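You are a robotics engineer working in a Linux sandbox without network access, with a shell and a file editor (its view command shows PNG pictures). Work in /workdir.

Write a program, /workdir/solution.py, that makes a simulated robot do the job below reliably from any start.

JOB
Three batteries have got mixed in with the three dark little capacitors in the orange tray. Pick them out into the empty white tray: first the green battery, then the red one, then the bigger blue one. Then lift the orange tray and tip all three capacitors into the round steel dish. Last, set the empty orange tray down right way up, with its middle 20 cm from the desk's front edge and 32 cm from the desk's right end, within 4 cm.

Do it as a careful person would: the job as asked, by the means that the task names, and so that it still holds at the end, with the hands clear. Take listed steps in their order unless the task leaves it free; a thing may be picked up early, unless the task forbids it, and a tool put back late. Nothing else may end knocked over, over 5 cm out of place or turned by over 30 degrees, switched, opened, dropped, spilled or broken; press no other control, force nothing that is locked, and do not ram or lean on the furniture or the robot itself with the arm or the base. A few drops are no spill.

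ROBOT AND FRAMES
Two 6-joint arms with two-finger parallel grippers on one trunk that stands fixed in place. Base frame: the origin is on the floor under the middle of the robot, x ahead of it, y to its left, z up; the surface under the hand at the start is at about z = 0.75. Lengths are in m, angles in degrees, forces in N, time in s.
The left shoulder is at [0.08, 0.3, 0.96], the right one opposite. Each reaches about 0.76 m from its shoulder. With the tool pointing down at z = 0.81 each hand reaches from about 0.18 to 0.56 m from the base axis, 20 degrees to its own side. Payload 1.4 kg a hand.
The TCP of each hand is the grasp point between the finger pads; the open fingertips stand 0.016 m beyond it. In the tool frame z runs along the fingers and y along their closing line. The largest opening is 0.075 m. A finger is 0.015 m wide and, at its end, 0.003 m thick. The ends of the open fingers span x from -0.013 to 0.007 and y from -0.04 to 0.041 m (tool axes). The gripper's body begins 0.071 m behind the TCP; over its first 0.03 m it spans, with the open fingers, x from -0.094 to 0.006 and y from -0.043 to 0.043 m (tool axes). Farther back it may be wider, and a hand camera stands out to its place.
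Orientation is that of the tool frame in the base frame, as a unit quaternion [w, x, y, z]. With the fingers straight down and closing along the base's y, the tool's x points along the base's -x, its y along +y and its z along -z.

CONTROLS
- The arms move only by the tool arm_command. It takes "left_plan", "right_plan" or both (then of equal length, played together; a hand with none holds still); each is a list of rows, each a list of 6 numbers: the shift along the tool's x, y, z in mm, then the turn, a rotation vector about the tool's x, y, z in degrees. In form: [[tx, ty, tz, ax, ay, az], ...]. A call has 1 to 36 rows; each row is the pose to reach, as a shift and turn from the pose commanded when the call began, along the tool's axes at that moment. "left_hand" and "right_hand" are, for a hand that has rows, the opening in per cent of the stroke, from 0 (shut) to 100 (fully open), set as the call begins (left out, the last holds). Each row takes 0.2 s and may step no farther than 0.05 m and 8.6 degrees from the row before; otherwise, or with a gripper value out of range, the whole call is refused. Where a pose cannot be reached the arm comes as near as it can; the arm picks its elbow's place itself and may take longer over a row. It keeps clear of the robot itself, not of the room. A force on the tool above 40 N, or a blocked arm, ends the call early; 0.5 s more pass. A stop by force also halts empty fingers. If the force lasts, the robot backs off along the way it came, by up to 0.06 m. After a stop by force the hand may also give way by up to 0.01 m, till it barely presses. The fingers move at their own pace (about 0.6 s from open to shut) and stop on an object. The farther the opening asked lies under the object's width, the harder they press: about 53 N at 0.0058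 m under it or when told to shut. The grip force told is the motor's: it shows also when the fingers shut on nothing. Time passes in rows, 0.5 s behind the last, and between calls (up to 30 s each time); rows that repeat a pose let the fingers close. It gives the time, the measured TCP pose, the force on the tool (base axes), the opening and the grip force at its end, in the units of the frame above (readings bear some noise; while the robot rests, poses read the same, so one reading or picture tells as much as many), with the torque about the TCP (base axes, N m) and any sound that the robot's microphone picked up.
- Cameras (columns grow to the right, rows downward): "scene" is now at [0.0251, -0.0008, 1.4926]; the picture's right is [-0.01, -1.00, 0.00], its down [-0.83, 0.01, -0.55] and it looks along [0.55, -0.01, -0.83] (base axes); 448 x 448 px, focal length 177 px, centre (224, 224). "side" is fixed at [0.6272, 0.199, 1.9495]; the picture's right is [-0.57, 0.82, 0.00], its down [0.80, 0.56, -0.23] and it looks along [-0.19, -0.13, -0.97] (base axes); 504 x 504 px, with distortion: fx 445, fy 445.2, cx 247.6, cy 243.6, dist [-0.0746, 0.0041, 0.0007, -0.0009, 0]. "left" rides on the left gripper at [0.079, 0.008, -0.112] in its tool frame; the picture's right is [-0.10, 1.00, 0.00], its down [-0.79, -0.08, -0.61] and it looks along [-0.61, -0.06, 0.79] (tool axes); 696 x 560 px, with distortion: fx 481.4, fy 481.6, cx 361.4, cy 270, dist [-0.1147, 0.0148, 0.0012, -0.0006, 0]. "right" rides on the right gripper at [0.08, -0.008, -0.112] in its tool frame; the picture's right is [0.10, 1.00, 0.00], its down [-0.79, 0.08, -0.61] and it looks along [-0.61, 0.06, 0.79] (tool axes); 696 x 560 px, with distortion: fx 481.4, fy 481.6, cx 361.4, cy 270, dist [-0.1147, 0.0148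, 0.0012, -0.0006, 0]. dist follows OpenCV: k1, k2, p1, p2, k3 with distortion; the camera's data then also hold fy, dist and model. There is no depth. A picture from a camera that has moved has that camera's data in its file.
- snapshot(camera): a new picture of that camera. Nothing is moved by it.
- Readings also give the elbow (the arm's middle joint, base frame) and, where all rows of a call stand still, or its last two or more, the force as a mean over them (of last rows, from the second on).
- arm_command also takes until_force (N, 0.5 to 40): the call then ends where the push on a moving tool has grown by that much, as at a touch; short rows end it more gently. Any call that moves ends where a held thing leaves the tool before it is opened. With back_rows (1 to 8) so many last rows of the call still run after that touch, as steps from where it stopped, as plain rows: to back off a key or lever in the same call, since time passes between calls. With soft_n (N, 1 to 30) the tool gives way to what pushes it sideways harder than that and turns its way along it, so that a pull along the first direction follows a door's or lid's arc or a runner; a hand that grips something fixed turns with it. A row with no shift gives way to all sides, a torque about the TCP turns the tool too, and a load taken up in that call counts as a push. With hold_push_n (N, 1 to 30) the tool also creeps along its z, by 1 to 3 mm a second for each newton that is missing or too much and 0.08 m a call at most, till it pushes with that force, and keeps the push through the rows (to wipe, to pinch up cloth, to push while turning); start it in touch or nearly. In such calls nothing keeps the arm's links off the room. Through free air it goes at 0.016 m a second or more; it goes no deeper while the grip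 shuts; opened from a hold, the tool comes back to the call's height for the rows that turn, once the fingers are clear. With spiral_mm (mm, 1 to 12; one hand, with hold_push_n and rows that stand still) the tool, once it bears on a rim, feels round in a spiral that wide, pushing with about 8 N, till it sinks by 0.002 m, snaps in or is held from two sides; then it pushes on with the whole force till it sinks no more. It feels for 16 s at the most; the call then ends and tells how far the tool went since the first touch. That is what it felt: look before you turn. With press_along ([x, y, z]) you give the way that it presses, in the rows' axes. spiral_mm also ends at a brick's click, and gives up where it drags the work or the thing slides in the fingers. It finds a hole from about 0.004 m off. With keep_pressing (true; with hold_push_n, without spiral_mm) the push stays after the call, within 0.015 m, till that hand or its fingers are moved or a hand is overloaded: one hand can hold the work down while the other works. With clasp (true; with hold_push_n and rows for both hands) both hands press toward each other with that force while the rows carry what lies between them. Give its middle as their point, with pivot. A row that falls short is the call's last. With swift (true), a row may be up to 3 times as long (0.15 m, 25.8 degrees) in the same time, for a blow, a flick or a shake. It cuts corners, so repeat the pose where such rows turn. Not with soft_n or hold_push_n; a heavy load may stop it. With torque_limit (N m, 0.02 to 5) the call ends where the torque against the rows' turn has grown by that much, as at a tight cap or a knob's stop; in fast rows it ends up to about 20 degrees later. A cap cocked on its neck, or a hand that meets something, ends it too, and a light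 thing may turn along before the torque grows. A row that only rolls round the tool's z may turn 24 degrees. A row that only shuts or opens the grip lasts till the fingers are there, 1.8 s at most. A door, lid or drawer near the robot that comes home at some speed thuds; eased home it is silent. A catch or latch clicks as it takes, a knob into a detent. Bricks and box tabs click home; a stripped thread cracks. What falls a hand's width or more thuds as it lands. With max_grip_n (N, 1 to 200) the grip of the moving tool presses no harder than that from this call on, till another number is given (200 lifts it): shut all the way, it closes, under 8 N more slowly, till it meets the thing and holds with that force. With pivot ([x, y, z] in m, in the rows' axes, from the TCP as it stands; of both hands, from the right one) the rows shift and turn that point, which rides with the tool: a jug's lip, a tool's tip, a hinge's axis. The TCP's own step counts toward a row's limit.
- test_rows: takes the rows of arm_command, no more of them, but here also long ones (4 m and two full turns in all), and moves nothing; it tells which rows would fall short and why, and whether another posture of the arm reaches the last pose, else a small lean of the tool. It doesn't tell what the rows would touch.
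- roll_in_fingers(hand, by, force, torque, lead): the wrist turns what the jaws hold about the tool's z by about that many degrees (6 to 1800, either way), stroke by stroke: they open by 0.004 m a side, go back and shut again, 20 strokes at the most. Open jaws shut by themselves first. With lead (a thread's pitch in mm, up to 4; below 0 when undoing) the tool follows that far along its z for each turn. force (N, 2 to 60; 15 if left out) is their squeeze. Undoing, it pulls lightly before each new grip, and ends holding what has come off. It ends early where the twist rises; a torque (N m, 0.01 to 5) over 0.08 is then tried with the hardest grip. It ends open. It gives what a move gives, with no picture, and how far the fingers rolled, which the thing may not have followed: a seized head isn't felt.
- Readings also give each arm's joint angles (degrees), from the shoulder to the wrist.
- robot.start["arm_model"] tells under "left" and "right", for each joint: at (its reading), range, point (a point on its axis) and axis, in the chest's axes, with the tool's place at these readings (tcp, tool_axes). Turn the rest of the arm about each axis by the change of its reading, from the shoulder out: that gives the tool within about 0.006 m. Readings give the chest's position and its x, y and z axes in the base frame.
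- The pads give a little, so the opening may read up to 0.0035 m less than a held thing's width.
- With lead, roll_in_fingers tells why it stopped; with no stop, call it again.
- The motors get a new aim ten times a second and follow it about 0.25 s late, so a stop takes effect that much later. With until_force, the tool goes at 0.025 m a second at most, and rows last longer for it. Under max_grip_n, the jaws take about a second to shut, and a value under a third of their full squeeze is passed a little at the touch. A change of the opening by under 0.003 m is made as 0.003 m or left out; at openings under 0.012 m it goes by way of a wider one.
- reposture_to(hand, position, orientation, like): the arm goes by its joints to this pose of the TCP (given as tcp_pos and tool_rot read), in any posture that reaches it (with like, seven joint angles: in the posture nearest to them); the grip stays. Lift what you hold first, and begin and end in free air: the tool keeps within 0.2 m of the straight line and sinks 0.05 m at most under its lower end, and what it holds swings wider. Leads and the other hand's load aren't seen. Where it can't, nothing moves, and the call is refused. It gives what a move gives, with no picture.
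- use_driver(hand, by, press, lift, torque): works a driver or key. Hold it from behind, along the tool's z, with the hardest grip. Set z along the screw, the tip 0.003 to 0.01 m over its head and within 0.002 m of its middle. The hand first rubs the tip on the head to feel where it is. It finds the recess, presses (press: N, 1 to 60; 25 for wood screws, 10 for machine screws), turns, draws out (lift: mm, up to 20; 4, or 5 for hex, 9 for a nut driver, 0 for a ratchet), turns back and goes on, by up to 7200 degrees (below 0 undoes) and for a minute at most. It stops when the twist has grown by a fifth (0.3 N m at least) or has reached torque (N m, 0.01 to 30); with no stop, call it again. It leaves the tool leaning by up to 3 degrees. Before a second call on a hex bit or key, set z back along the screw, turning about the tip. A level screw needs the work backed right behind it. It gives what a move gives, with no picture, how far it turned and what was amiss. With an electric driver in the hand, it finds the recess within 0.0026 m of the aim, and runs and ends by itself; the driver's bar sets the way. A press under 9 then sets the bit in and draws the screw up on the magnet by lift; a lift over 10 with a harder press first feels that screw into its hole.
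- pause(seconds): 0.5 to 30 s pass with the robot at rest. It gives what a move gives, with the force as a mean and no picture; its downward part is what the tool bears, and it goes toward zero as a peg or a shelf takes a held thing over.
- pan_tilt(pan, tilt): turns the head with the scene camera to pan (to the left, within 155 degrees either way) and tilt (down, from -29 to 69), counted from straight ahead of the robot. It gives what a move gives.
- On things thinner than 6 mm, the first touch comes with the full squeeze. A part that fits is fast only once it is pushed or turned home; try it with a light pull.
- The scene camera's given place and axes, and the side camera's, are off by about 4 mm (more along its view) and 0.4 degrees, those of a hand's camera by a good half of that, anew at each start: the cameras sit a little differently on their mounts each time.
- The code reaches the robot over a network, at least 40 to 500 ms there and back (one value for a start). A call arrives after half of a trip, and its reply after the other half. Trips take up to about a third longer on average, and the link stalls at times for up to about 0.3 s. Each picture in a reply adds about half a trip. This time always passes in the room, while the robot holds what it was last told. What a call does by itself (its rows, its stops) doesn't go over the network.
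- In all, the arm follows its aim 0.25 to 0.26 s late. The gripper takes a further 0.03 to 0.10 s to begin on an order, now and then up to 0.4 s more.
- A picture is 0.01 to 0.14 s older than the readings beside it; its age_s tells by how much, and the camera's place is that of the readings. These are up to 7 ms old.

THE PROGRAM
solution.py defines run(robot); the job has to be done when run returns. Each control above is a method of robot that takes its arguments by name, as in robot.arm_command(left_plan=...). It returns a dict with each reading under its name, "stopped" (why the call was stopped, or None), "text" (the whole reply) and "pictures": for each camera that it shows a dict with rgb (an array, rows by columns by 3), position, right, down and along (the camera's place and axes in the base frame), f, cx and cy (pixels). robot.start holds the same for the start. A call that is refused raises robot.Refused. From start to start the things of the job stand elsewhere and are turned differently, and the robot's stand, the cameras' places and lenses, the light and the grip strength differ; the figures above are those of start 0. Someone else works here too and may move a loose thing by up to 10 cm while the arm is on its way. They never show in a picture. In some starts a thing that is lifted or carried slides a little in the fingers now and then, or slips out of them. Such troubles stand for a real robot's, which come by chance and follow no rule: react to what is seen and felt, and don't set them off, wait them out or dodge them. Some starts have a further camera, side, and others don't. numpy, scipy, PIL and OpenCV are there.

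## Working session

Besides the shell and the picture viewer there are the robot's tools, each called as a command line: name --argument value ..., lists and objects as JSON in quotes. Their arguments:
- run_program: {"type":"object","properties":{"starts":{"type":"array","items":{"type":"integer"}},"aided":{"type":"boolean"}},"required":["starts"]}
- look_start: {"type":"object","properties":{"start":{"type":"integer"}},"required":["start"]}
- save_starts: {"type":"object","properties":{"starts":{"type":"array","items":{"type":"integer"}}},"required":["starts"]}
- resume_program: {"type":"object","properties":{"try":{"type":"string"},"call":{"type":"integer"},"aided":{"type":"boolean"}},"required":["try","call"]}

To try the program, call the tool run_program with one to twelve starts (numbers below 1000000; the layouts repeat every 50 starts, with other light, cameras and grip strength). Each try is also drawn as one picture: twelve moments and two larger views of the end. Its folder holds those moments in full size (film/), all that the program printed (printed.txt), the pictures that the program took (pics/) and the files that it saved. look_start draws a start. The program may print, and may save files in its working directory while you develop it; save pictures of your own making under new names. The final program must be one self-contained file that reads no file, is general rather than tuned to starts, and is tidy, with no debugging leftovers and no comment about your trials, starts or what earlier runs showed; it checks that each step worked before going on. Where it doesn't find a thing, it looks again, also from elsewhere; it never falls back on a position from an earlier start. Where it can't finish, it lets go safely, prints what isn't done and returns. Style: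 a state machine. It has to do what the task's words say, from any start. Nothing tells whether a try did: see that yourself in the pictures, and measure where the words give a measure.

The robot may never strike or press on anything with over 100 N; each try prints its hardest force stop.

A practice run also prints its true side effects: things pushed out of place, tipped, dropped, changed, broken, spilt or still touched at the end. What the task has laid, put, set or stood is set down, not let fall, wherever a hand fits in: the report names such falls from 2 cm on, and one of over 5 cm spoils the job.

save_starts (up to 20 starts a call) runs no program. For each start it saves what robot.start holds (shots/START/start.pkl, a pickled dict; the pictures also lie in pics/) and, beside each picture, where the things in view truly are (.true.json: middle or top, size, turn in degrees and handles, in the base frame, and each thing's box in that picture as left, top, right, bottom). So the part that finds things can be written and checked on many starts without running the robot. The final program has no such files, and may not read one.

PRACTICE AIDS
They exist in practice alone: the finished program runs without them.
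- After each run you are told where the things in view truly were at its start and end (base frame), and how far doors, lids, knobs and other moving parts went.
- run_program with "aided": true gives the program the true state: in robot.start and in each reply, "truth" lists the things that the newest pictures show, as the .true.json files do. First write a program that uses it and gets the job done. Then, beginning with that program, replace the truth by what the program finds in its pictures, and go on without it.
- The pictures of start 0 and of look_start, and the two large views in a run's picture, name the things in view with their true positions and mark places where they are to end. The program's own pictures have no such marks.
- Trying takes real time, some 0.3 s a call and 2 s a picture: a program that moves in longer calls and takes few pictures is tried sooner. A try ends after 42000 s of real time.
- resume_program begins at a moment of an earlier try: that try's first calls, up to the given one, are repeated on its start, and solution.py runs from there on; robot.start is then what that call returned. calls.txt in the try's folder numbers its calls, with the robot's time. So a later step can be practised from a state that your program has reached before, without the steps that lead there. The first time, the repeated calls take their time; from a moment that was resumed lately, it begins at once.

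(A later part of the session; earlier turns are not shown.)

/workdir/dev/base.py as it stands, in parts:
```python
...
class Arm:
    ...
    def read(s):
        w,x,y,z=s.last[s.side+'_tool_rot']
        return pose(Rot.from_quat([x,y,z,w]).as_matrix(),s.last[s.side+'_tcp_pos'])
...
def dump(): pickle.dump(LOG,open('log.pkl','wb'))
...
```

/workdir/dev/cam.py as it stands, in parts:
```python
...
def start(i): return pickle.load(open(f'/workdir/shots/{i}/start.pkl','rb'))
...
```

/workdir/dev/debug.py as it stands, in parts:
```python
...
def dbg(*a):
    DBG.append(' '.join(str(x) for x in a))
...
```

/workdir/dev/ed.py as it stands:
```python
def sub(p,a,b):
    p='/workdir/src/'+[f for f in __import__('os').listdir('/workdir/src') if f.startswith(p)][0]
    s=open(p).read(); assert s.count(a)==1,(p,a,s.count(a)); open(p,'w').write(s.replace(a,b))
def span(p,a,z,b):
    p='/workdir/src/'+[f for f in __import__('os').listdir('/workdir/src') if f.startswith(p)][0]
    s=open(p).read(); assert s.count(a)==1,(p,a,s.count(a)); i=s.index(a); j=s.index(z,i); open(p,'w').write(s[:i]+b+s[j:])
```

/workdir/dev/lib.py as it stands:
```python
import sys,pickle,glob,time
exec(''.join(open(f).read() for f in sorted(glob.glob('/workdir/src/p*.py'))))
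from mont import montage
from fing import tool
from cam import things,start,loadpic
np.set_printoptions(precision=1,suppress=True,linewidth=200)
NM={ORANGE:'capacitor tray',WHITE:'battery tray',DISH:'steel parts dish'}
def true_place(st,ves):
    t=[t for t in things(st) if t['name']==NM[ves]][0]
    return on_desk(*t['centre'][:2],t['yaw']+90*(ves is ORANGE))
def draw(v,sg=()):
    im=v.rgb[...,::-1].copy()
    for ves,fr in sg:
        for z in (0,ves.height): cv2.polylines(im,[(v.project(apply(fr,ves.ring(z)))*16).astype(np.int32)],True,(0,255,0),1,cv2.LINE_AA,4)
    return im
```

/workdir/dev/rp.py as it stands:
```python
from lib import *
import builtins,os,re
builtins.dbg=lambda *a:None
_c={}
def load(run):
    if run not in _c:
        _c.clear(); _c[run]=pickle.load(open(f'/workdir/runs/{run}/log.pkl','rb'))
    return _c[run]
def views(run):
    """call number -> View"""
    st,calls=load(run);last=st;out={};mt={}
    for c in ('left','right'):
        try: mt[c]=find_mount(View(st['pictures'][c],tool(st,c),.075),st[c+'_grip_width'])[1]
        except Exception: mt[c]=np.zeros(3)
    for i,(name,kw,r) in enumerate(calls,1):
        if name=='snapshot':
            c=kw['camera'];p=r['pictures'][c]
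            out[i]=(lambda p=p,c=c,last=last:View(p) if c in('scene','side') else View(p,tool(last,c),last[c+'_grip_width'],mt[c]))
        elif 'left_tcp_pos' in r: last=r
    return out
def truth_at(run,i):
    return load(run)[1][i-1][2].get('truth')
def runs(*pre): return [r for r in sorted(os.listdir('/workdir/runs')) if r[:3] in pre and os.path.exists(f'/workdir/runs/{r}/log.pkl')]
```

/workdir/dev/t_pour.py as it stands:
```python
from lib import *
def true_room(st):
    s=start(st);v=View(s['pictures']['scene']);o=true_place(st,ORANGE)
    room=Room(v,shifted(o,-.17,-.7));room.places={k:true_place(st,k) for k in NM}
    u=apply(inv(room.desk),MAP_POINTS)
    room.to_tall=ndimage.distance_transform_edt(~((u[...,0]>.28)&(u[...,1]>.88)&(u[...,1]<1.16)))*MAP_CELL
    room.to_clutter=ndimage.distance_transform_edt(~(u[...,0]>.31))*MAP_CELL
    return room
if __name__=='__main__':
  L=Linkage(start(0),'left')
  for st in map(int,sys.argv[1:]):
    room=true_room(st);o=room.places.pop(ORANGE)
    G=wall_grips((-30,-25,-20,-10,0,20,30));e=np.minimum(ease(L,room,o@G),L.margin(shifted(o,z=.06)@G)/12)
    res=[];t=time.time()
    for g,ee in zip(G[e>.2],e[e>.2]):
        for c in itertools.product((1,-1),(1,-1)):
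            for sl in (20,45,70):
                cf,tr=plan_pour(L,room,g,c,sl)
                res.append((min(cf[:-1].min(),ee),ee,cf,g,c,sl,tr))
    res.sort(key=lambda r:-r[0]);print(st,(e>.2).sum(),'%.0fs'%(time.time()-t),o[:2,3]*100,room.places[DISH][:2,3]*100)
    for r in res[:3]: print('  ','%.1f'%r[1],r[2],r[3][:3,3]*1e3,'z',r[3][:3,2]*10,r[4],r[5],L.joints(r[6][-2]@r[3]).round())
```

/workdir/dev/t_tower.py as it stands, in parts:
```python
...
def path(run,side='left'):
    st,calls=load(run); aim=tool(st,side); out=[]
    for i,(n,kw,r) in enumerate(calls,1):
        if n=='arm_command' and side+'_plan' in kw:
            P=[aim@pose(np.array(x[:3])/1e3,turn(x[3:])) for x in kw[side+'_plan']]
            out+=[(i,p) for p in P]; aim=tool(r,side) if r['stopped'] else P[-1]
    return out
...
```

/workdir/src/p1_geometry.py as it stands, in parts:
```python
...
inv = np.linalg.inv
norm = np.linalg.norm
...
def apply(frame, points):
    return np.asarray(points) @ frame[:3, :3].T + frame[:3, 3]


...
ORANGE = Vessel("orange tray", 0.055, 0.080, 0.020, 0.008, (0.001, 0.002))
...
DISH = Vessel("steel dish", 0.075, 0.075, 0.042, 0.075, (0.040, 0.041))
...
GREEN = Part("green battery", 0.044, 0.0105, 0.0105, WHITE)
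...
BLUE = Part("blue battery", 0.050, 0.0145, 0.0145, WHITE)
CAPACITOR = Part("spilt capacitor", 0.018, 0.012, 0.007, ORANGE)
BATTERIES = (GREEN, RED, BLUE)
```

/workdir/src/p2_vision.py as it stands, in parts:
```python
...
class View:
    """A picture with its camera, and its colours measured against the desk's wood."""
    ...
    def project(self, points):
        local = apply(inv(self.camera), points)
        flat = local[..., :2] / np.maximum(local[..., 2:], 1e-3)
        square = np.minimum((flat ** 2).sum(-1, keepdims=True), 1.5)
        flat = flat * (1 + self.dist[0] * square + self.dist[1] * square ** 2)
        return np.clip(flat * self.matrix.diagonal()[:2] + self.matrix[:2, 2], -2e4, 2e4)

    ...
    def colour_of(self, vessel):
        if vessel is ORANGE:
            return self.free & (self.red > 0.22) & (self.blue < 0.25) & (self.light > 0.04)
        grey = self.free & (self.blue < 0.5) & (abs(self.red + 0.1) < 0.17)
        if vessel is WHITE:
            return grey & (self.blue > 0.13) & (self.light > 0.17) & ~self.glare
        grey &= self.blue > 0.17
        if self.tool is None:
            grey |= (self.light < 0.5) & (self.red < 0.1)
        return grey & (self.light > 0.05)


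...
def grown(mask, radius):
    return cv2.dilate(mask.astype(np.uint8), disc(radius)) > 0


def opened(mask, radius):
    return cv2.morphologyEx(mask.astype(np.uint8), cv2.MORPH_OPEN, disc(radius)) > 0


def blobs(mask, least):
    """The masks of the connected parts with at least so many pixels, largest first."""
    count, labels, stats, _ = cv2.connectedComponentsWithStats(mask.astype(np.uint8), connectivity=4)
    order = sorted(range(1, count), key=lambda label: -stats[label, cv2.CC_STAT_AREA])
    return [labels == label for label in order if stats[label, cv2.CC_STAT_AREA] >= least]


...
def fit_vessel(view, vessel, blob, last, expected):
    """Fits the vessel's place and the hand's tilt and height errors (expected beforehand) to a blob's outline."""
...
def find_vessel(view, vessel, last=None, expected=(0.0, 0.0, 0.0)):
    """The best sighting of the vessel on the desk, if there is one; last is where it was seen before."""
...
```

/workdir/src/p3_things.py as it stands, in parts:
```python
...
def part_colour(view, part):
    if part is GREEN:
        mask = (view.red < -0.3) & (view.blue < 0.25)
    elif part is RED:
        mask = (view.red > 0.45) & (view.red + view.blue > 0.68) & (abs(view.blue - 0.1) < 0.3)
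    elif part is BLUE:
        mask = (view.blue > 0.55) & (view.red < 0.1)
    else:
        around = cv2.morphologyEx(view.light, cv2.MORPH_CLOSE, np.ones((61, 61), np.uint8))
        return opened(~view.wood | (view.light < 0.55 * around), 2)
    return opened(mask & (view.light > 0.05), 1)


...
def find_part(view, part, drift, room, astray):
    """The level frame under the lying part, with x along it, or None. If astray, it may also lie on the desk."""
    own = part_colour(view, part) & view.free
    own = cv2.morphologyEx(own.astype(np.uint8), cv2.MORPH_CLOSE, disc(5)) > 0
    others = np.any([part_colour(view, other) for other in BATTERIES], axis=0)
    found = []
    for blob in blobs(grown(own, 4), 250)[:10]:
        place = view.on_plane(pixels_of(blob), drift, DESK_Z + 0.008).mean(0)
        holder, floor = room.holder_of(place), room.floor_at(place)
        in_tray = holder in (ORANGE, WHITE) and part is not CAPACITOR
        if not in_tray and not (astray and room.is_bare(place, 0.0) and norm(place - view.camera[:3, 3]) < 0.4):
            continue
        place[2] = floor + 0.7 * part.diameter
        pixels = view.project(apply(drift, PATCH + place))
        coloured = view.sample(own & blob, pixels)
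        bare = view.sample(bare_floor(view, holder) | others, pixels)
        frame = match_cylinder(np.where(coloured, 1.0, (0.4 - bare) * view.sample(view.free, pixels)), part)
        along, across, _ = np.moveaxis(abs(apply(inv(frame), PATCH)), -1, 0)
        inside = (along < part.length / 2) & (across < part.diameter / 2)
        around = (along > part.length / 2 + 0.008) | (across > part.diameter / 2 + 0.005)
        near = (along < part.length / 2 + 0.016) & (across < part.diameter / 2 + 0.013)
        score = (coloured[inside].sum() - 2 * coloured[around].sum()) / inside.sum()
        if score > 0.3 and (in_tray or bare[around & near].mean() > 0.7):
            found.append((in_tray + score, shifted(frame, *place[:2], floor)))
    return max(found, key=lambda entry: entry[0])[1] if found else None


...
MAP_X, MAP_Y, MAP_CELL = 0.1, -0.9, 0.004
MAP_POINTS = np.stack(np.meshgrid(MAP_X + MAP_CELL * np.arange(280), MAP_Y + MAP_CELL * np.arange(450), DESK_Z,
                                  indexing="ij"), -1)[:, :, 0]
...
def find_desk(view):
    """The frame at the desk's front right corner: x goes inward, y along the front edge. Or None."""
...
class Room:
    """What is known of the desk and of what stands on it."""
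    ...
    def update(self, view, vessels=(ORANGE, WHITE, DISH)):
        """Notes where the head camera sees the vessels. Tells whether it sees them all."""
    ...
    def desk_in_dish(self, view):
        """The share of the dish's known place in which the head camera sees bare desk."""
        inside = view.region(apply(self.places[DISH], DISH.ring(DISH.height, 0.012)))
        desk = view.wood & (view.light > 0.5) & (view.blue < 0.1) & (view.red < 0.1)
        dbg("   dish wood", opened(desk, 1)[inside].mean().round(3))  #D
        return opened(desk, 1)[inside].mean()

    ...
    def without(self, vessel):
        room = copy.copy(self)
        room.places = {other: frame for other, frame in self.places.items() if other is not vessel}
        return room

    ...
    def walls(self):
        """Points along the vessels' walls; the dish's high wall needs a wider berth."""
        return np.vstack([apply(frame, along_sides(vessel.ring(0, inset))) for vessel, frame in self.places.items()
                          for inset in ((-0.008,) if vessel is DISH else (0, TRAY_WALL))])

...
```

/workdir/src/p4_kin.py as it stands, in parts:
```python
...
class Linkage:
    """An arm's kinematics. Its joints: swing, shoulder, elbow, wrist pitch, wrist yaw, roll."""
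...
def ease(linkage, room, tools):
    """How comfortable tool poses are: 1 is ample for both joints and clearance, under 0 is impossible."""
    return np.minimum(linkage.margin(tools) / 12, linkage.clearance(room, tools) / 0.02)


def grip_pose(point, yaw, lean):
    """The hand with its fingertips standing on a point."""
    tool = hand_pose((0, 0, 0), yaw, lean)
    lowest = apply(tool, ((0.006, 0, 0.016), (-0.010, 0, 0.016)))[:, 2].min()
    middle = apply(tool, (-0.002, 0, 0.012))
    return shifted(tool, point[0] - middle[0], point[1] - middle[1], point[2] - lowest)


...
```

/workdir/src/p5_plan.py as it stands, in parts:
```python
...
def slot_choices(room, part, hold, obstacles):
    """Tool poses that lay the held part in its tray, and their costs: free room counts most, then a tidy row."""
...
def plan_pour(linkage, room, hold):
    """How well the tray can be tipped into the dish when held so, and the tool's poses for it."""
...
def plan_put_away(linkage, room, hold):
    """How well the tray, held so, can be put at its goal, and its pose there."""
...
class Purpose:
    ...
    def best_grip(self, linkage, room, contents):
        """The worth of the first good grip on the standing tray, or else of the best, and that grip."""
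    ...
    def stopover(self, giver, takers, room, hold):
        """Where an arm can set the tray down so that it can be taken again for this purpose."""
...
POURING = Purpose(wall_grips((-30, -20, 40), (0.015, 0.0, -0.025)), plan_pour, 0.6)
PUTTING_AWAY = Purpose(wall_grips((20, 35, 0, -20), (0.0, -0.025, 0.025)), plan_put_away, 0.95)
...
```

```bash
cd /workdir/dev && cat > /tmp/e.py <<'EOF'
from ed import *
sub('p3','view.light < 0.55 * around), 2)','view.light < 0.42 * around), 2)')
sub('p1','"spilt capacitor", 0.018,','"spilt capacitor", 0.022,')
EOF
./py /tmp/e.py; ./py /tmp/v.py | grep -B1 -e score -e start | grep -v "^--"; time ./py t_false.py 014 016 013 012 011
```

```text
016_start35 127
   blob 754 [ 402.5 -257.7  758. ] 0.006 [153.9] 0.37
      score 0.61 0.73 0.56 0.62
   blob 652 [ 399.7 -121.4  758. ] 0.002 [78.7] 0.27
      score 0.37 0.37 0.46 0.46
   blob 641 [647.5   5.8 758. ] 0.25 [57.1] 0.35
      score 0.88 0.88 1.0 1.0
016_start35 131
   blob 955 [1248.3  331.3  758. ] 0.849 [-12.] 0.87
014_start30 107
   blob 599 [419.6  32.2 758. ] 0.071 [29.] 0.27
      score 0.39 0.39 1.0 1.0
   blob 407 [ 346.9 -140.   758. ] inf [109.8] 0.32
014_start30 110
   blob 765 [421.9  59.3 758. ] 0.073 [4.7] 0.24
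      score 0.37 0.37 1.0 1.0
   blob 256 [894.8 -59.8 758. ] 0.546 [36.9] 0.66
013_start23 103
   blob 1360 [859.4 414.4 758. ] 0.454 [-12.] 0.52
013_start29 103
   blob 8448 [426.9 335.9 758. ] 0.064 [59.3] 0.35
      score -23.16 1.0 0.79 0.88
   blob 850 [497.5 355.1 758. ] 0.134 [-6.] 0.36
016_start43 103
012_start17; 7; FALSE #134 [ 570.8 -426.1]-1
014_start24; 13; FALSE #148 [430.2 279.4]169; FALSE #161 [428.2 275.3]164
014_start25; 17; FALSE #180 [ 658.3 -405.3]135
014_start30; 8; miss #103; TRUE #107 [416.6  32.2]2; TRUE #110 [421.9  59.3]5; TRUE #112 [427.5  54.7]-2; miss #123; miss #125; miss #133
016_start35; 23; TRUE #95 [648.5   4.8]-1; miss #97; miss #99; miss #109; miss #118; miss #125; TRUE #127 [648.5   5.8]0; miss #131; miss #134; miss #136; TRUE #138 [641.5   1.3]-1; miss #144; miss #146; TRUE #148 [642.5   1.8]-1; miss #154; miss #160; miss #166; miss #172; miss #175; miss #177; miss #185; FALSE #187 [ 535.5 -316. ]91; miss #195
016_start43; 45; FALSE #133 [345.8 333. ]89
016_start44; 8; FALSE #122 [ 617.1 -439. ]-4
real	1m32.457s
user	2m50.168s
sys	0m3.730s
```

```bash
cd /workdir/dev && cat > /tmp/e.py <<'EOF'
from ed import *
sub('p3','blobs(grown(own, 4), 250)[:10]','blobs(grown(own, 4), 250)')
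EOF
./py /tmp/e.py; cat > /tmp/v2.py <<'EOF'
from rp import *
ims=[]
for run,k,p in (('012_start17',134,(570.8,-426.1)),('014_start24',148,(430,279)),('014_start25',180,(658,-405)),('016_start35',187,(535,-316)),('016_start43',133,(345.8,333)),('016_start44',122,(617,-439))):
    v=views(run)[k]()
    m=part_colour(v,CAPACITOR)&v.free
    im=v.rgb[...,::-1].copy(); cv2.drawContours(im,cv2.findContours(m.astype(np.uint8),cv2.RETR_LIST,cv2.CHAIN_APPROX_NONE)[0],-1,(0,255,0),1)
    cv2.circle(im,tuple(v.project(np.array((p[0]/1e3,p[1]/1e3,.757))).astype(int).tolist()),35,(0,0,255),2)
    ims.append(cv2.resize(im[:460],None,fx=.7,fy=.7,interpolation=cv2.INTER_AREA))
cv2.imwrite('/tmp/a.png',np.vstack([np.hstack(ims[:3]),np.hstack(ims[3:])]))
EOF
./py /tmp/v2.py
```

```text
(no output)
```

View /tmp/a.png

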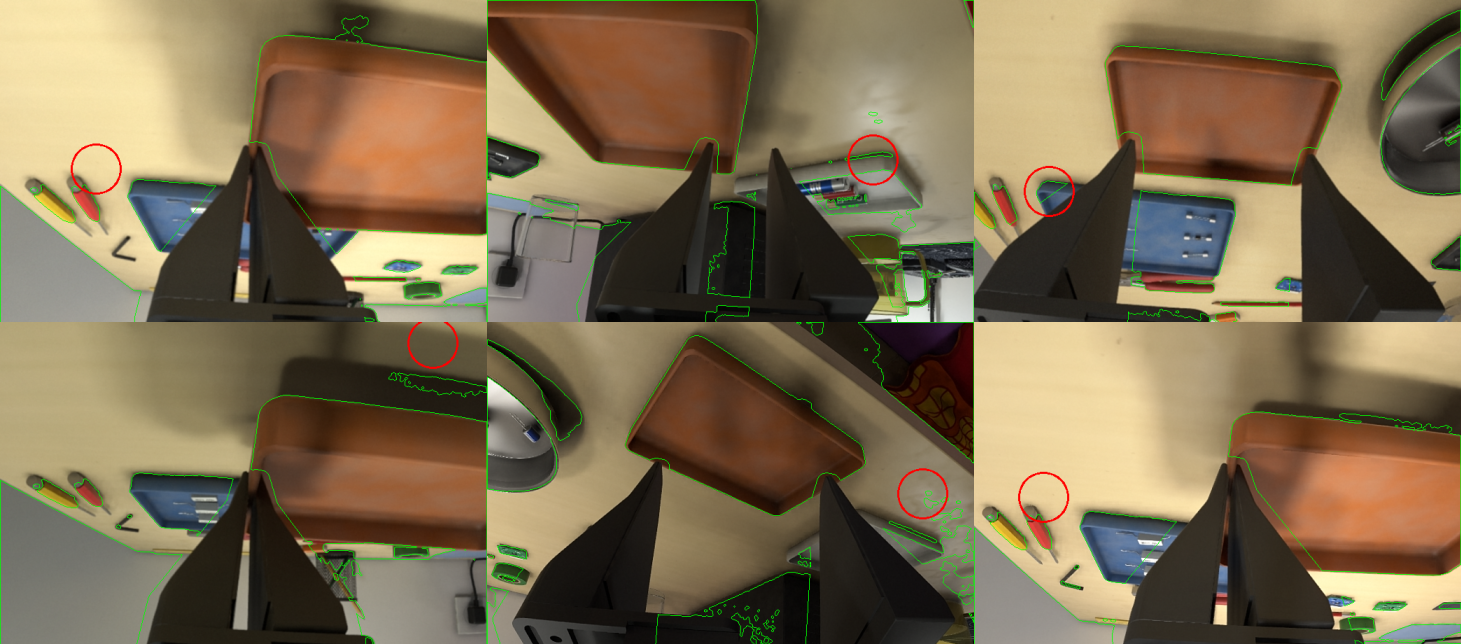

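```bash
cd /workdir/dev && cat > /tmp/e.py <<'EOF'
from ed import *
sub('p3','bare[around & near].mean() > 0.7','bare[around & near].mean() > 0.82')
EOF
./py /tmp/e.py; cat t_plan.py | head -40; cat > t_held.py <<'EOF'
from rp import *
worst=[]
for run in runs(*sys.argv[1:]):
    for m in re.finditer(r'#(\d+) [lr] n\d+ \S+ aim\[.*?\] lag\[(.*?)\] \[(.*?)\]',open(f'../runs/{run}/dbg.txt').read()):
        l=np.array(m.group(2).split(),float);a=np.array(m.group(3).split(),float)
        worst.append((norm(l[:2]),norm(l),norm(a),run,m.group(1)))
for i in range(3): print([(round(w[i],1),w[3],w[4]) for w in sorted(worst,key=lambda w:-w[i]) if w[3]!='016_start41'][:6])
EOF
./py t_held.py 011 012 013 014 015 016
cat > /tmp/v.py <<'EOF'
from rp import *
run='016_start36';vs=views(run);v=vs[min(vs)]();room=Room(v,find_desk(v))
v=vs[88]();print(room.update(v,(DISH,)),room.places[DISH][:2,3],[t['centre'] for t in truth_at(run,88) if t['name']==NM[DISH]],room.desk_in_dish(v))
EOF
./py /tmp/v.py
```

```text
from t_pour import *
L=Linkage(start(0),'left');R=Linkage(start(0),'right')
print(len(POUR_GRIPS),len(CARRY_GRIPS))
for st in map(int,sys.argv[1:]):
    room=true_room(st);o=room.places.pop(ORANGE);t=time.time()
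    e=ease_to_take(L,room,o@POUR_GRIPS);res=[]
    for k in np.flatnonzero(e>.2):
        w,tools=plan_pour(L,room,POUR_GRIPS[k]);res.append((min(w,e[k]),k,len(tools)))
    res.sort(key=lambda r:(-round(r[0],2),r[1]));g=POUR_GRIPS[res[0][1]];t1=time.time()
    w,spot=plan_put_away(L,room,g);w2,sp=plan_hand_over(L,R,room,g)
    print(st,'%.2f k%d n%d'%res[0],g[:2,3]*1e3,'direct %.2f'%w,'over %.2f'%w2,(sp[:2,3]-room.goal[:2,3])*100,'%.0f'%yaw_of(sp),'t %.1f %.1f'%(t1-t,time.time()-t1))
[(np.float64(161.8), '016_start36', '230'), (np.float64(144.4), '016_start35', '89'), (np.float64(44.6), '012_start22', '112'), (np.float64(30.8), '012_start22', '111'), (np.float64(14.1), '012_start22', '110'), (np.float64(12.5), '014_start25', '154')]
[(np.float64(166.5), '016_start36', '230'), (np.float64(146.1), '016_start35', '89'), (np.float64(55.4), '012_start22', '112'), (np.float64(39.9), '012_start22', '111'), (np.float64(34.8), '012_start22', '110'), (np.float64(27.5), '015_start25', '28')]
[(np.float64(94.4), '016_start35', '89'), (np.float64(85.4), '016_start36', '230'), (np.float64(8.4), '012_start22', '112'), (np.float64(5.7), '012_start22', '111'), (np.float64(3.9), '014_start24', '137'), (np.float64(3.5), '014_start30', '97')]
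False [ 0.5 -0.1] [[0.442, -0.15, 0.771]] 0.42159763313609466
```

```bash
cd /workdir/dev && cat > /tmp/v.py <<'EOF'
from rp import *
run='016_start36';vs=views(run);v=vs[min(vs)]();room=Room(v,find_desk(v))
ims=[]
for k in sorted(vs):
    if load(run)[1][k-1][1]['camera']!='scene' or k<80: continue
    v=vs[k]();ok=room.update(v,(DISH,));print(k,ok,room.places[DISH][:2,3]*1e3,[t['centre'] for t in truth_at(run,k) if t['name']==NM[DISH]],round(room.desk_in_dish(v),2))
    if k==88:
        m=opened(v.colour_of(DISH),1);a=v.rgb[130:270,170:330,::-1];b=a.copy();b[m[130:270,170:330]]=(0,255,0)
        cv2.imwrite('/tmp/a.png',cv2.resize(np.hstack([a,b]),None,fx=4,fy=4,interpolation=cv2.INTER_NEAREST))
        for blob in blobs(m,150):
            s=fit_vessel(v,DISH,blob,None,np.zeros(3));print('   ',blob.sum(),s and (s.level[:2,3]*1e3,s.score,s.doubt),np.percentile(v.light[blob],(15,85)))
EOF
./py /tmp/v.py
```

```text
88 False [472.8 -99.5] [[0.442, -0.15, 0.771]] 0.42
    84292 None [0.1 0.4]
    618 None [0.5 0.5]
    211 None [0.1 0.2]
    204 (array([705.2,  85.6]), np.float64(0.3016845329249617), np.float64(0.003435343166157998)) [0.3 0.4]
91 True [ 430.7 -145.7] [[0.442, -0.15, 0.771]] 0.0
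94 False [ 430.7 -145.7] [[0.442, -0.15, 0.771]] 0.0
97 True [ 430.7 -145.7] [[0.442, -0.15, 0.771]] 0.0
100 False [ 430.7 -145.7] [[0.442, -0.15, 0.771]] 0.0
103 True [ 430.7 -145.7] [[0.442, -0.15, 0.771]] 0.0
106 False [ 430.7 -145.7] [[0.442, -0.15, 0.771]] 0.0
109 True [ 430.7 -145.7] [[0.442, -0.15, 0.771]] 0.0
112 False [ 430.7 -145.7] [[0.442, -0.15, 0.771]] 0.0
115 True [ 430.7 -145.7] [[0.442, -0.15, 0.771]] 0.0
118 False [ 430.7 -145.7] [[0.442, -0.15, 0.771]] 0.0
121 True [ 430.7 -145.7] [[0.442, -0.15, 0.771]] 0.0
124 False [ 430.7 -145.7] [[0.442, -0.15, 0.771]] 0.0
127 True [ 430.7 -145.7] [[0.442, -0.15, 0.771]] 0.0
130 False [ 430.7 -145.7] [[0.442, -0.15, 0.771]] 0.0
133 True [ 430.7 -145.7] [[0.442, -0.15, 0.771]] 0.0
136 False [ 430.7 -145.7] [[0.442, -0.15, 0.771]] 0.0
139 True [ 430.7 -145.7] [[0.442, -0.15, 0.771]] 0.0
142 False [ 430.7 -145.7] [[0.442, -0.15, 0.771]] 0.0
145 True [ 430.7 -145.7] [[0.442, -0.15, 0.771]] 0.0
148 False [ 430.7 -145.7] [[0.442, -0.15, 0.771]] 0.0
151 True [ 430.7 -145.7] [[0.442, -0.15, 0.771]] 0.0
154 False [ 430.7 -145.7] [[0.442, -0.15, 0.771]] 0.0
157 True [ 430.7 -145.7] [[0.442, -0.15, 0.771]] 0.0
160 False [ 430.7 -145.7] [[0.442, -0.15, 0.771]] 0.0
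163 True [ 430.7 -145.7] [[0.442, -0.15, 0.771]] 0.0
166 False [ 430.7 -145.7] [[0.442, -0.15, 0.771]] 0.0
169 True [ 430.7 -145.7] [[0.442, -0.15, 0.771]] 0.0
172 False [ 430.7 -145.7] [[0.442, -0.15, 0.771]] 0.0
175 True [ 430.7 -145.7] [[0.442, -0.15, 0.771]] 0.0
178 False [ 430.7 -145.7] [[0.442, -0.15, 0.771]] 0.0
181 True [ 430.7 -145.7] [[0.442, -0.15, 0.771]] 0.0
184 False [ 430.7 -145.7] [[0.442, -0.15, 0.771]] 0.0
187 True [ 430.7 -145.7] [[0.442, -0.15, 0.771]] 0.0
190 False [ 430.7 -145.7] [[0.442, -0.15, 0.771]] 0.0
193 True [ 430.7 -145.7] [[0.442, -0.15, 0.771]] 0.0
196 False [ 430.7 -145.7] [[0.442, -0.15, 0.771]] 0.0
199 True [ 430.7 -145.7] [[0.442, -0.15, 0.771]] 0.0
202 False [ 430.7 -145.7] [[0.442, -0.15, 0.771]] 0.0
205 True [ 430.7 -145.7] [[0.442, -0.15, 0.771]] 0.0
208 False [ 430.7 -145.7] [[0.442, -0.15, 0.771]] 0.0
211 True [ 430.7 -145.7] [[0.442, -0.15, 0.771]] 0.0
214 False [ 430.7 -145.7] [[0.442, -0.15, 0.771]] 0.0
217 True [ 430.7 -145.7] [[0.442, -0.15, 0.771]] 0.0
220 False [ 430.7 -145.7] [[0.442, -0.15, 0.771]] 0.0
223 True [ 430.7 -145.7] [[0.442, -0.15, 0.771]] 0.0
226 False [ 430.7 -145.7] [[0.442, -0.15, 0.771]] 0.0
229 True [ 430.7 -145.7] [[0.442, -0.15, 0.771]] 0.0
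234 True [ 430.7 -145.7] [[0.442, -0.15, 0.771]] 0.0
246 True [ 430.7 -145.7] [[0.442, -0.15, 0.771]] 0.0
248 True [ 430.7 -145.7] [[0.442, -0.15, 0.771]] 0.0
250 True [ 430.7 -145.7] [[0.442, -0.15, 0.771]] 0.0
252 False [ 430.7 -145.7] [[0.442, -0.15, 0.771]] 0.0
254 True [ 430.7 -145.7] [[0.442, -0.15, 0.771]] 0.0
268 True [ 430.7 -145.7] [[0.442, -0.15, 0.771]] 0.0
270 False [ 430.7 -145.7] [[0.442, -0.15, 0.771]] 0.0
272 True [ 430.7 -145.7] [[0.442, -0.15, 0.771]] 0.0
274 True [ 430.7 -145.7] [[0.442, -0.15, 0.771]] 0.0
284 True [ 430.7 -145.7] [[0.442, -0.15, 0.771]] 0.0
296 True [ 430.7 -145.7] [[0.442, -0.15, 0.771]] 0.0
310 True [ 430.7 -145.7] [[0.442, -0.15, 0.771]] 0.0
324 True [ 430.7 -145.7] [[0.442, -0.15, 0.771]] 0.0
336 True [ 430.7 -145.7] [[0.442, -0.15, 0.771]] 0.0
348 True [ 430.7 -145.7] [[0.442, -0.15, 0.771]] 0.0
362 True [ 430.7 -145.7] [[0.442, -0.15, 0.771]] 0.0
364 False [ 430.7 -145.7] [[0.442, -0.15, 0.771]] 0.01
366 True [ 430.7 -145.7] [[0.442, -0.15, 0.771]] 0.0
368 True [ 430.7 -145.7] [[0.442, -0.15, 0.771]] 0.0
370 True [ 430.7 -145.7] [[0.442, -0.15, 0.771]] 0.0
382 True [ 430.7 -145.7] [[0.442, -0.15, 0.771]] 0.0
384 True [ 430.7 -145.7] [[0.442, -0.15, 0.771]] 0.0
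386 True [ 430.7 -145.7] [[0.442, -0.15, 0.771]] 0.0
388 True [ 430.7 -145.7] [[0.442, -0.15, 0.771]] 0.0
390 True [ 430.7 -145.7] [[0.442, -0.15, 0.771]] 0.0
```

```bash
cd /workdir/dev && cat > /tmp/e.py <<'EOF'
from ed import *
sub('p2','grey |= (self.light < 0.5) & (self.red < 0.1)','grey |= self.free & (self.light < 0.5) & (self.red < 0.1)')
EOF
./py /tmp/e.py; cat > t_head.py <<'EOF'
from rp import *
from multiprocessing import Pool
def one(run):
    st,calls=load(run);vs=views(run);v=vs[min(vs)]();room=Room(v,find_desk(v));out=[];errs=[]
    txt=open(f'../runs/{run}/dbg.txt').read()
    surveys=[int(k) for k in re.findall(r'#(\d+) snap scene\nroom',txt)];pours=[int(k) for k in re.findall(r'POUR\n  #(\d+) snap scene',txt)][:2]
    for k in sorted(surveys[:8]+pours):
        v=vs[k]()
        for ves in ((DISH,) if k in pours else NM):
            t=[t for t in truth_at(run,k) if t['name']==NM[ves]]
            ok=room.update(v,(ves,))
            if not ok: out.append(f'#{k} no {ves.name}')
            elif t:
                e=norm(room.from_head[ves][:2,3]-t[0]['centre'][:2]);errs.append(e)
                if e>.02: out.append(f'#{k} {ves.name} off {e*1e3:.0f}')
    return run,out,max(errs)
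if __name__=='__main__':
    with Pool(2) as p:
        res=p.map(one,runs(*sys.argv[1:]))
    for r in res:
        if r[1]: print(r[0],*r[1],sep='; ')
    print(len(res),np.sort([r[2] for r in res])[::-1][:8]*1e3)
EOF
time ./py t_head.py 011 012 013 014 016
```

```text
012_start19; #88 no steel dish; #107 steel dish off 728; #134 steel dish off 732
016_start36; #234 orange tray off 43; #254 orange tray off 48; #274 orange tray off 45; #284 orange tray off 46; #296 orange tray off 46; #310 orange tray off 47; #324 orange tray off 46
42 [731.8  47.6  15.5  15.4  13.2  13.1  12.3  12.3]
real	0m40.724s
user	1m11.005s
sys	0m2.308s
```

```bash
cd /workdir/dev && cat > t_plan.py <<'EOF'
from t_pour import *
from multiprocessing import Pool
def one(st):
    s=start(st);L=Linkage(s,'left');R=Linkage(s,'right')
    room=true_room(st);u=apply(inv(room.desk),MAP_POINTS)
    room.to_tall=ndimage.distance_transform_edt(~((u[...,0]>.275)&(u[...,1]>.882)&(u[...,1]<1.152)))*MAP_CELL-.012
    w,g=POURING.best_grip(L,room,np.empty((0,3)));around=room.without(ORANGE)
    if g is None: return f'{st} NO GRIP'
    n=len(plan_pour(L,around,g)[1]);wd,_=plan_put_away(L,around,g)
    spot=PUTTING_AWAY.stopover(L,(L,R),around,g);room.places[ORANGE]=spot
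    w2,g2=PUTTING_AWAY.best_grip(R,room,np.empty((0,3)))
    miss=norm((plan_put_away(R,around,g2)[1]-room.goal)[:2,3]) if g2 is not None else -1
    hold=grip_pose((0,0,0),0,20);tools,c=slot_choices(room,GREEN,hold,room.walls());sl=(ease(L,room,tools)>.5).mean()
    return f'{st}: p{w:.2f} n{n} a{w2:.2f} m{miss*1e3:.0f} s{sl:.2f}'
if __name__=='__main__':
    with Pool(2) as p: print(*p.map(one,range(50)),sep=' | ')
EOF
time ./py t_plan.py
```

```text
0: p0.80 n6 a1.00 m0 s0.64 | 1: p0.80 n6 a1.00 m0 s0.79 | 2: p0.80 n7 a0.98 m0 s0.55 | 3: p0.80 n7 a0.95 m0 s0.47 | 4: p0.80 n7 a1.00 m0 s0.57 | 5: p0.80 n6 a1.00 m0 s0.50 | 6: p0.71 n6 a1.00 m0 s0.75 | 7: p0.80 n6 a0.85 m0 s0.63 | 8: p0.80 n6 a1.00 m0 s0.72 | 9: p0.80 n7 a1.00 m0 s0.46 | 10: p0.80 n6 a1.00 m0 s0.70 | 11: p0.80 n6 a1.00 m0 s0.82 | 12: p0.80 n6 a0.85 m0 s0.79 | 13: p0.80 n6 a1.00 m0 s0.51 | 14: p0.80 n6 a1.00 m0 s0.71 | 15: p0.80 n6 a1.00 m0 s0.73 | 16: p0.80 n6 a1.00 m0 s0.83 | 17: p0.80 n6 a1.00 m0 s0.58 | 18: p0.80 n7 a0.97 m0 s0.80 | 19: p0.80 n6 a1.00 m0 s0.84 | 20: p0.80 n6 a1.00 m0 s0.73 | 21: p0.80 n7 a1.00 m0 s0.82 | 22: p0.80 n6 a1.00 m0 s0.69 | 23: p0.80 n6 a1.00 m0 s0.71 | 24: p0.80 n6 a1.00 m0 s0.78 | 25: p0.80 n7 a0.96 m0 s0.52 | 26: p0.80 n6 a1.00 m0 s0.87 | 27: p0.80 n6 a1.00 m0 s0.79 | 28: p0.80 n6 a1.00 m0 s0.72 | 29: p0.80 n7 a1.00 m0 s0.45 | 30: p0.80 n6 a1.00 m0 s0.66 | 31: p0.80 n6 a1.00 m0 s0.58 | 32: p0.80 n7 a1.00 m0 s0.82 | 33: p0.80 n6 a1.00 m0 s0.77 | 34: p0.80 n7 a1.00 m0 s0.53 | 35: p0.80 n7 a1.00 m0 s0.80 | 36: p0.80 n7 a1.00 m0 s0.75 | 37: p0.80 n6 a1.00 m0 s0.65 | 38: p0.80 n6 a1.00 m0 s0.33 | 39: p0.80 n7 a1.00 m0 s0.59 | 40: p0.80 n7 a1.00 m0 s0.44 | 41: p0.80 n6 a1.00 m0 s0.52 | 42: p0.80 n6 a1.00 m0 s0.74 | 43: p0.80 n6 a1.00 m0 s0.65 | 44: p0.80 n7 a1.00 m0 s0.80 | 45: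 p0.80 n7 a0.82 m0 s0.19 | 46: p0.80 n6 a1.00 m0 s0.50 | 47: p0.80 n7 a0.95 m0 s0.80 | 48: p0.80 n6 a1.00 m0 s0.67 | 49: p0.80 n6 a1.00 m0 s0.60
real	2m11.945s
user	3m51.017s
sys	0m0.794s
```

```bash
cd /workdir/dev && cat > /tmp/v.py <<'EOF'
from rp import *
run='012_start19';vs=views(run);v=vs[min(vs)]();room=Room(v,find_desk(v));ims=[]
for k in (min(vs),88,107):
    v=vs[k]();ok=room.update(v,(DISH,));print(k,ok,room.places[DISH][:2,3]*1e3,[t['centre'] for t in truth_at(run,k) if t['name']==NM[DISH]],round(room.desk_in_dish(v),2))
    m=opened(v.colour_of(DISH),1);a=v.rgb[130:260,80:360,::-1];b=a.copy();b[m[130:260,80:360]]=(0,255,0)
    ims.append(cv2.resize(np.hstack([a,b]),None,fx=2.5,fy=2.5,interpolation=cv2.INTER_NEAREST))
    for blob in blobs(m,150):
        s=fit_vessel(v,DISH,blob,None,np.zeros(3));print('   ',blob.sum(),s and (s.level[:2,3]*1e3,round(s.score,2),round(s.doubt,4)),np.percentile(v.light[blob],(15,85))*100)
cv2.imwrite('/tmp/a.png',np.vstack(ims))
EOF
./py /tmp/v.py
```

```text
3 True [441.8 -57.5] [[0.445, -0.057, 0.771]] 0.0
    2979 (array([661.4, 388.8]), np.float64(0.36), np.float64(0.0035)) [10.8 28.2]
    1490 (array([441.8, -57.5]), np.float64(0.64), np.float64(0.0017)) [ 54.8 144.6]
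    950 (array([478.6, 310.9]), np.float64(0.68), np.float64(0.0024)) [ 91.9 115.1]
    772 (array([392.5, 691.7]), np.float64(0.63), np.float64(0.0028)) [10.3 35.9]
    237 (array([593.3, 641.3]), np.float64(0.25), np.float64(0.0036)) [45.2 48.5]
    232 (array([685.2, 137. ]), np.float64(0.28), np.float64(0.003)) [30.7 52.6]
88 False [441.8 -57.5] [[0.445, -0.057, 0.771]] 0.0
    8342 (array([483.1, 296.8]), np.float64(0.29), np.float64(0.004)) [17.5 80.4]
    1879 (array([441. , -57.2]), np.float64(0.5), np.float64(0.002)) [ 66.5 142.4]
    230 (array([684.4, 136.8]), np.float64(0.27), np.float64(0.0033)) [30.8 51.2]
107 True [377.9 668. ] [[0.445, -0.057, 0.771]] 0.0
    2972 (array([655.1, 388.6]), np.float64(0.42), np.float64(0.0032)) [10.8 28.5]
    1556 (array([441.2, -57.9]), np.float64(0.63), np.float64(0.0018)) [ 49.1 145.3]
    898 (array([478.5, 313.1]), np.float64(0.71), np.float64(0.0025)) [ 78.6 105.1]
    846 (array([377.9, 668. ]), np.float64(0.76), np.float64(0.0027)) [11.  36.5]
    235 (array([592.5, 637.7]), np.float64(0.25), np.float64(0.0038)) [44.8 48.5]
    234 (array([683.5, 136.9]), np.float64(0.27), np.float64(0.0032)) [30.2 51.4]
```

View /tmp/a.png

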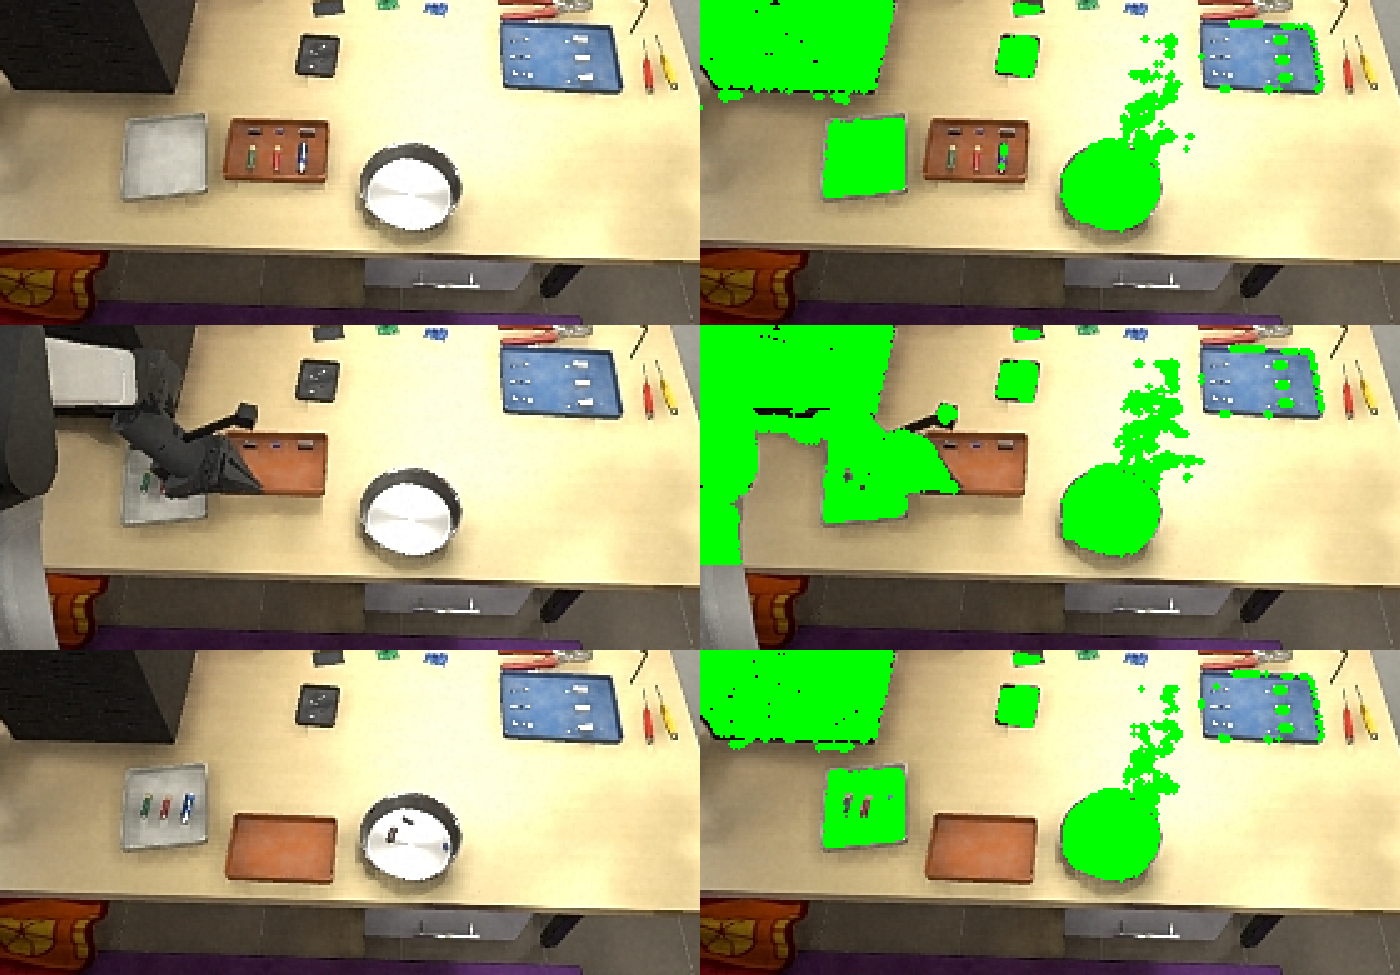

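```bash
cd /workdir/dev && cat > t_head2.py <<'EOF'
from rp import *
from multiprocessing import Pool
import os
def cache():
    out=[]
    for run in runs(*['%03d'%i for i in range(5,40)]):
        st,calls=load(run)
        if not st.get('truth'): continue
        txt=open(f'../runs/{run}/dbg.txt').read()
        ks=[int(k) for k in re.findall(r'#(\d+) snap scene\nroom',txt)]
        for k in ks[:1]+ks[1:][-1:]:
            r=calls[k-1][2]
            if calls[k-1][0]=='snapshot': out.append((run,k,r['pictures']['scene'],r['truth']))
    pickle.dump(out,open('/tmp/heads.pkl','wb'))
def one(e):
    run,k,p,truth=e;v=View(p);desk=find_desk(v)
    if desk is None: return run,k,None
    room=Room(v,desk);res={}
    for ves in NM:
        t=[t for t in truth if t['name']==NM[ves]]
        s=find_vessel(v,ves)
        res[ves.name]=(round(s.score,2),round(norm(s.level[:2,3]-t[0]['centre'][:2])*1e3)) if s and t else (0,0)
    return run,k,res,round(v.glare[v.free].mean(),2)
if __name__=='__main__':
    if not os.path.exists('/tmp/heads.pkl') or 'new' in sys.argv: cache()
    E=pickle.load(open('/tmp/heads.pkl','rb'))
    with Pool(2) as p: R=p.map(one,E)
    print(len(R),'no desk',[r[:2] for r in R if r[2] is None]);R=[r for r in R if r[2]]
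    for ves in NM:
        print(ves.name,'low',[(r[0][:3]+r[0][9:],r[1],float(r[2][ves.name][0])) for r in sorted(R,key=lambda r:r[2][ves.name][0])[:7]])
        print('    off',[(r[0][:3]+r[0][9:],r[1],r[2][ves.name][1]) for r in sorted(R,key=lambda r:-r[2][ves.name][1])[:5]])
    print('glare',[(r[0][:3]+r[0][9:],float(r[3])) for r in sorted(R,key=lambda r:-r[3])[:8]])
EOF
time ./py t_head2.py; cat > /tmp/v.py <<'EOF'
from rp import *
v=views('012_start19')[3]()
for p in ((.52,-.1),(.56,-.11),(.6,-.13),(.445,-.057),(.43,-.04),(.46,-.08),(.42,-.07)):
    u=v.project(np.array((*p,.755))).round().astype(int);print(p,v.rgb[u[1],u[0]],round(v.blue[u[1],u[0]],2),round(v.red[u[1],u[0]],2))
EOF
./py /tmp/v.py
```

```text
(0.52, -0.1) [68 62 55] 0.19 -0.03
(0.56, -0.11) [253 254 226] 0.18 -0.12
(0.6, -0.13) [255 254 224] 0.18 -0.11
(0.445, -0.057) [255 255 255] 0.3 -0.12
(0.43, -0.04) [255 255 255] 0.3 -0.12
(0.46, -0.08) [255 255 254] 0.3 -0.12
(0.42, -0.07) [253 254 254] 0.3 -0.12Traceback (most recent call last):
  File "/workdir/dev/t_head2.py", line 25, in <module>
    if not os.path.exists('/tmp/heads.pkl') or 'new' in sys.argv: cache()
                                                                  ~~~~~^^
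  File "/workdir/dev/t_head2.py", line 7, in cache
    st,calls=load(run)
    ^^^^^^^^
ValueError: too many values to unpack (expected 2)

real	0m0.972s
user	0m0.951s
sys	0m0.131s
```

```bash
cd /workdir/dev && sed -i 's/^        st,calls=load(run)$/        if len(load(run))!=2: continue\n        st,calls=load(run)/' t_head2.py && time ./py t_head2.py new
```

```text
114 no desk []
orange tray low [('01636', 390, 0.68), ('0086', 3, 0.77), ('0076', 3, 0.78), ('0096', 3, 0.78), ('0106', 3, 0.78), ('01011', 3, 0.8), ('0093', 3, 0.81)]
    off [('01636', 390, 47), ('01329', 131, 12), ('01429', 153, 12), ('0108', 3, 11), ('01214', 148, 11)]
white tray low [('0076', 3, 0.85), ('0086', 3, 0.85), ('0096', 3, 0.85), ('0106', 3, 0.85), ('01213', 3, 0.85), ('01426', 151, 0.86), ('01524', 19, 0.86)]
    off [('0108', 3, 15), ('01324', 3, 15), ('01324', 130, 15), ('01424', 3, 15), ('01424', 172, 15)]
steel dish low [('01219', 3, 0.64), ('01642', 3, 0.71), ('01636', 390, 0.74), ('0091', 3, 0.77), ('01219', 134, 0.77), ('01642', 182, 0.78), ('0105', 3, 0.8)]
    off [('01219', 134, 732), ('01642', 182, 13), ('01216', 3, 12), ('01216', 125, 12), ('01642', 3, 12)]
glare [('01219', 0.37), ('01219', 0.36), ('01220', 0.34), ('01220', 0.31), ('01637', 0.25), ('01331', 0.21), ('01635', 0.21), ('01637', 0.2)]
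real	0m42.407s
user	1m13.326s
sys	0m2.951s
```

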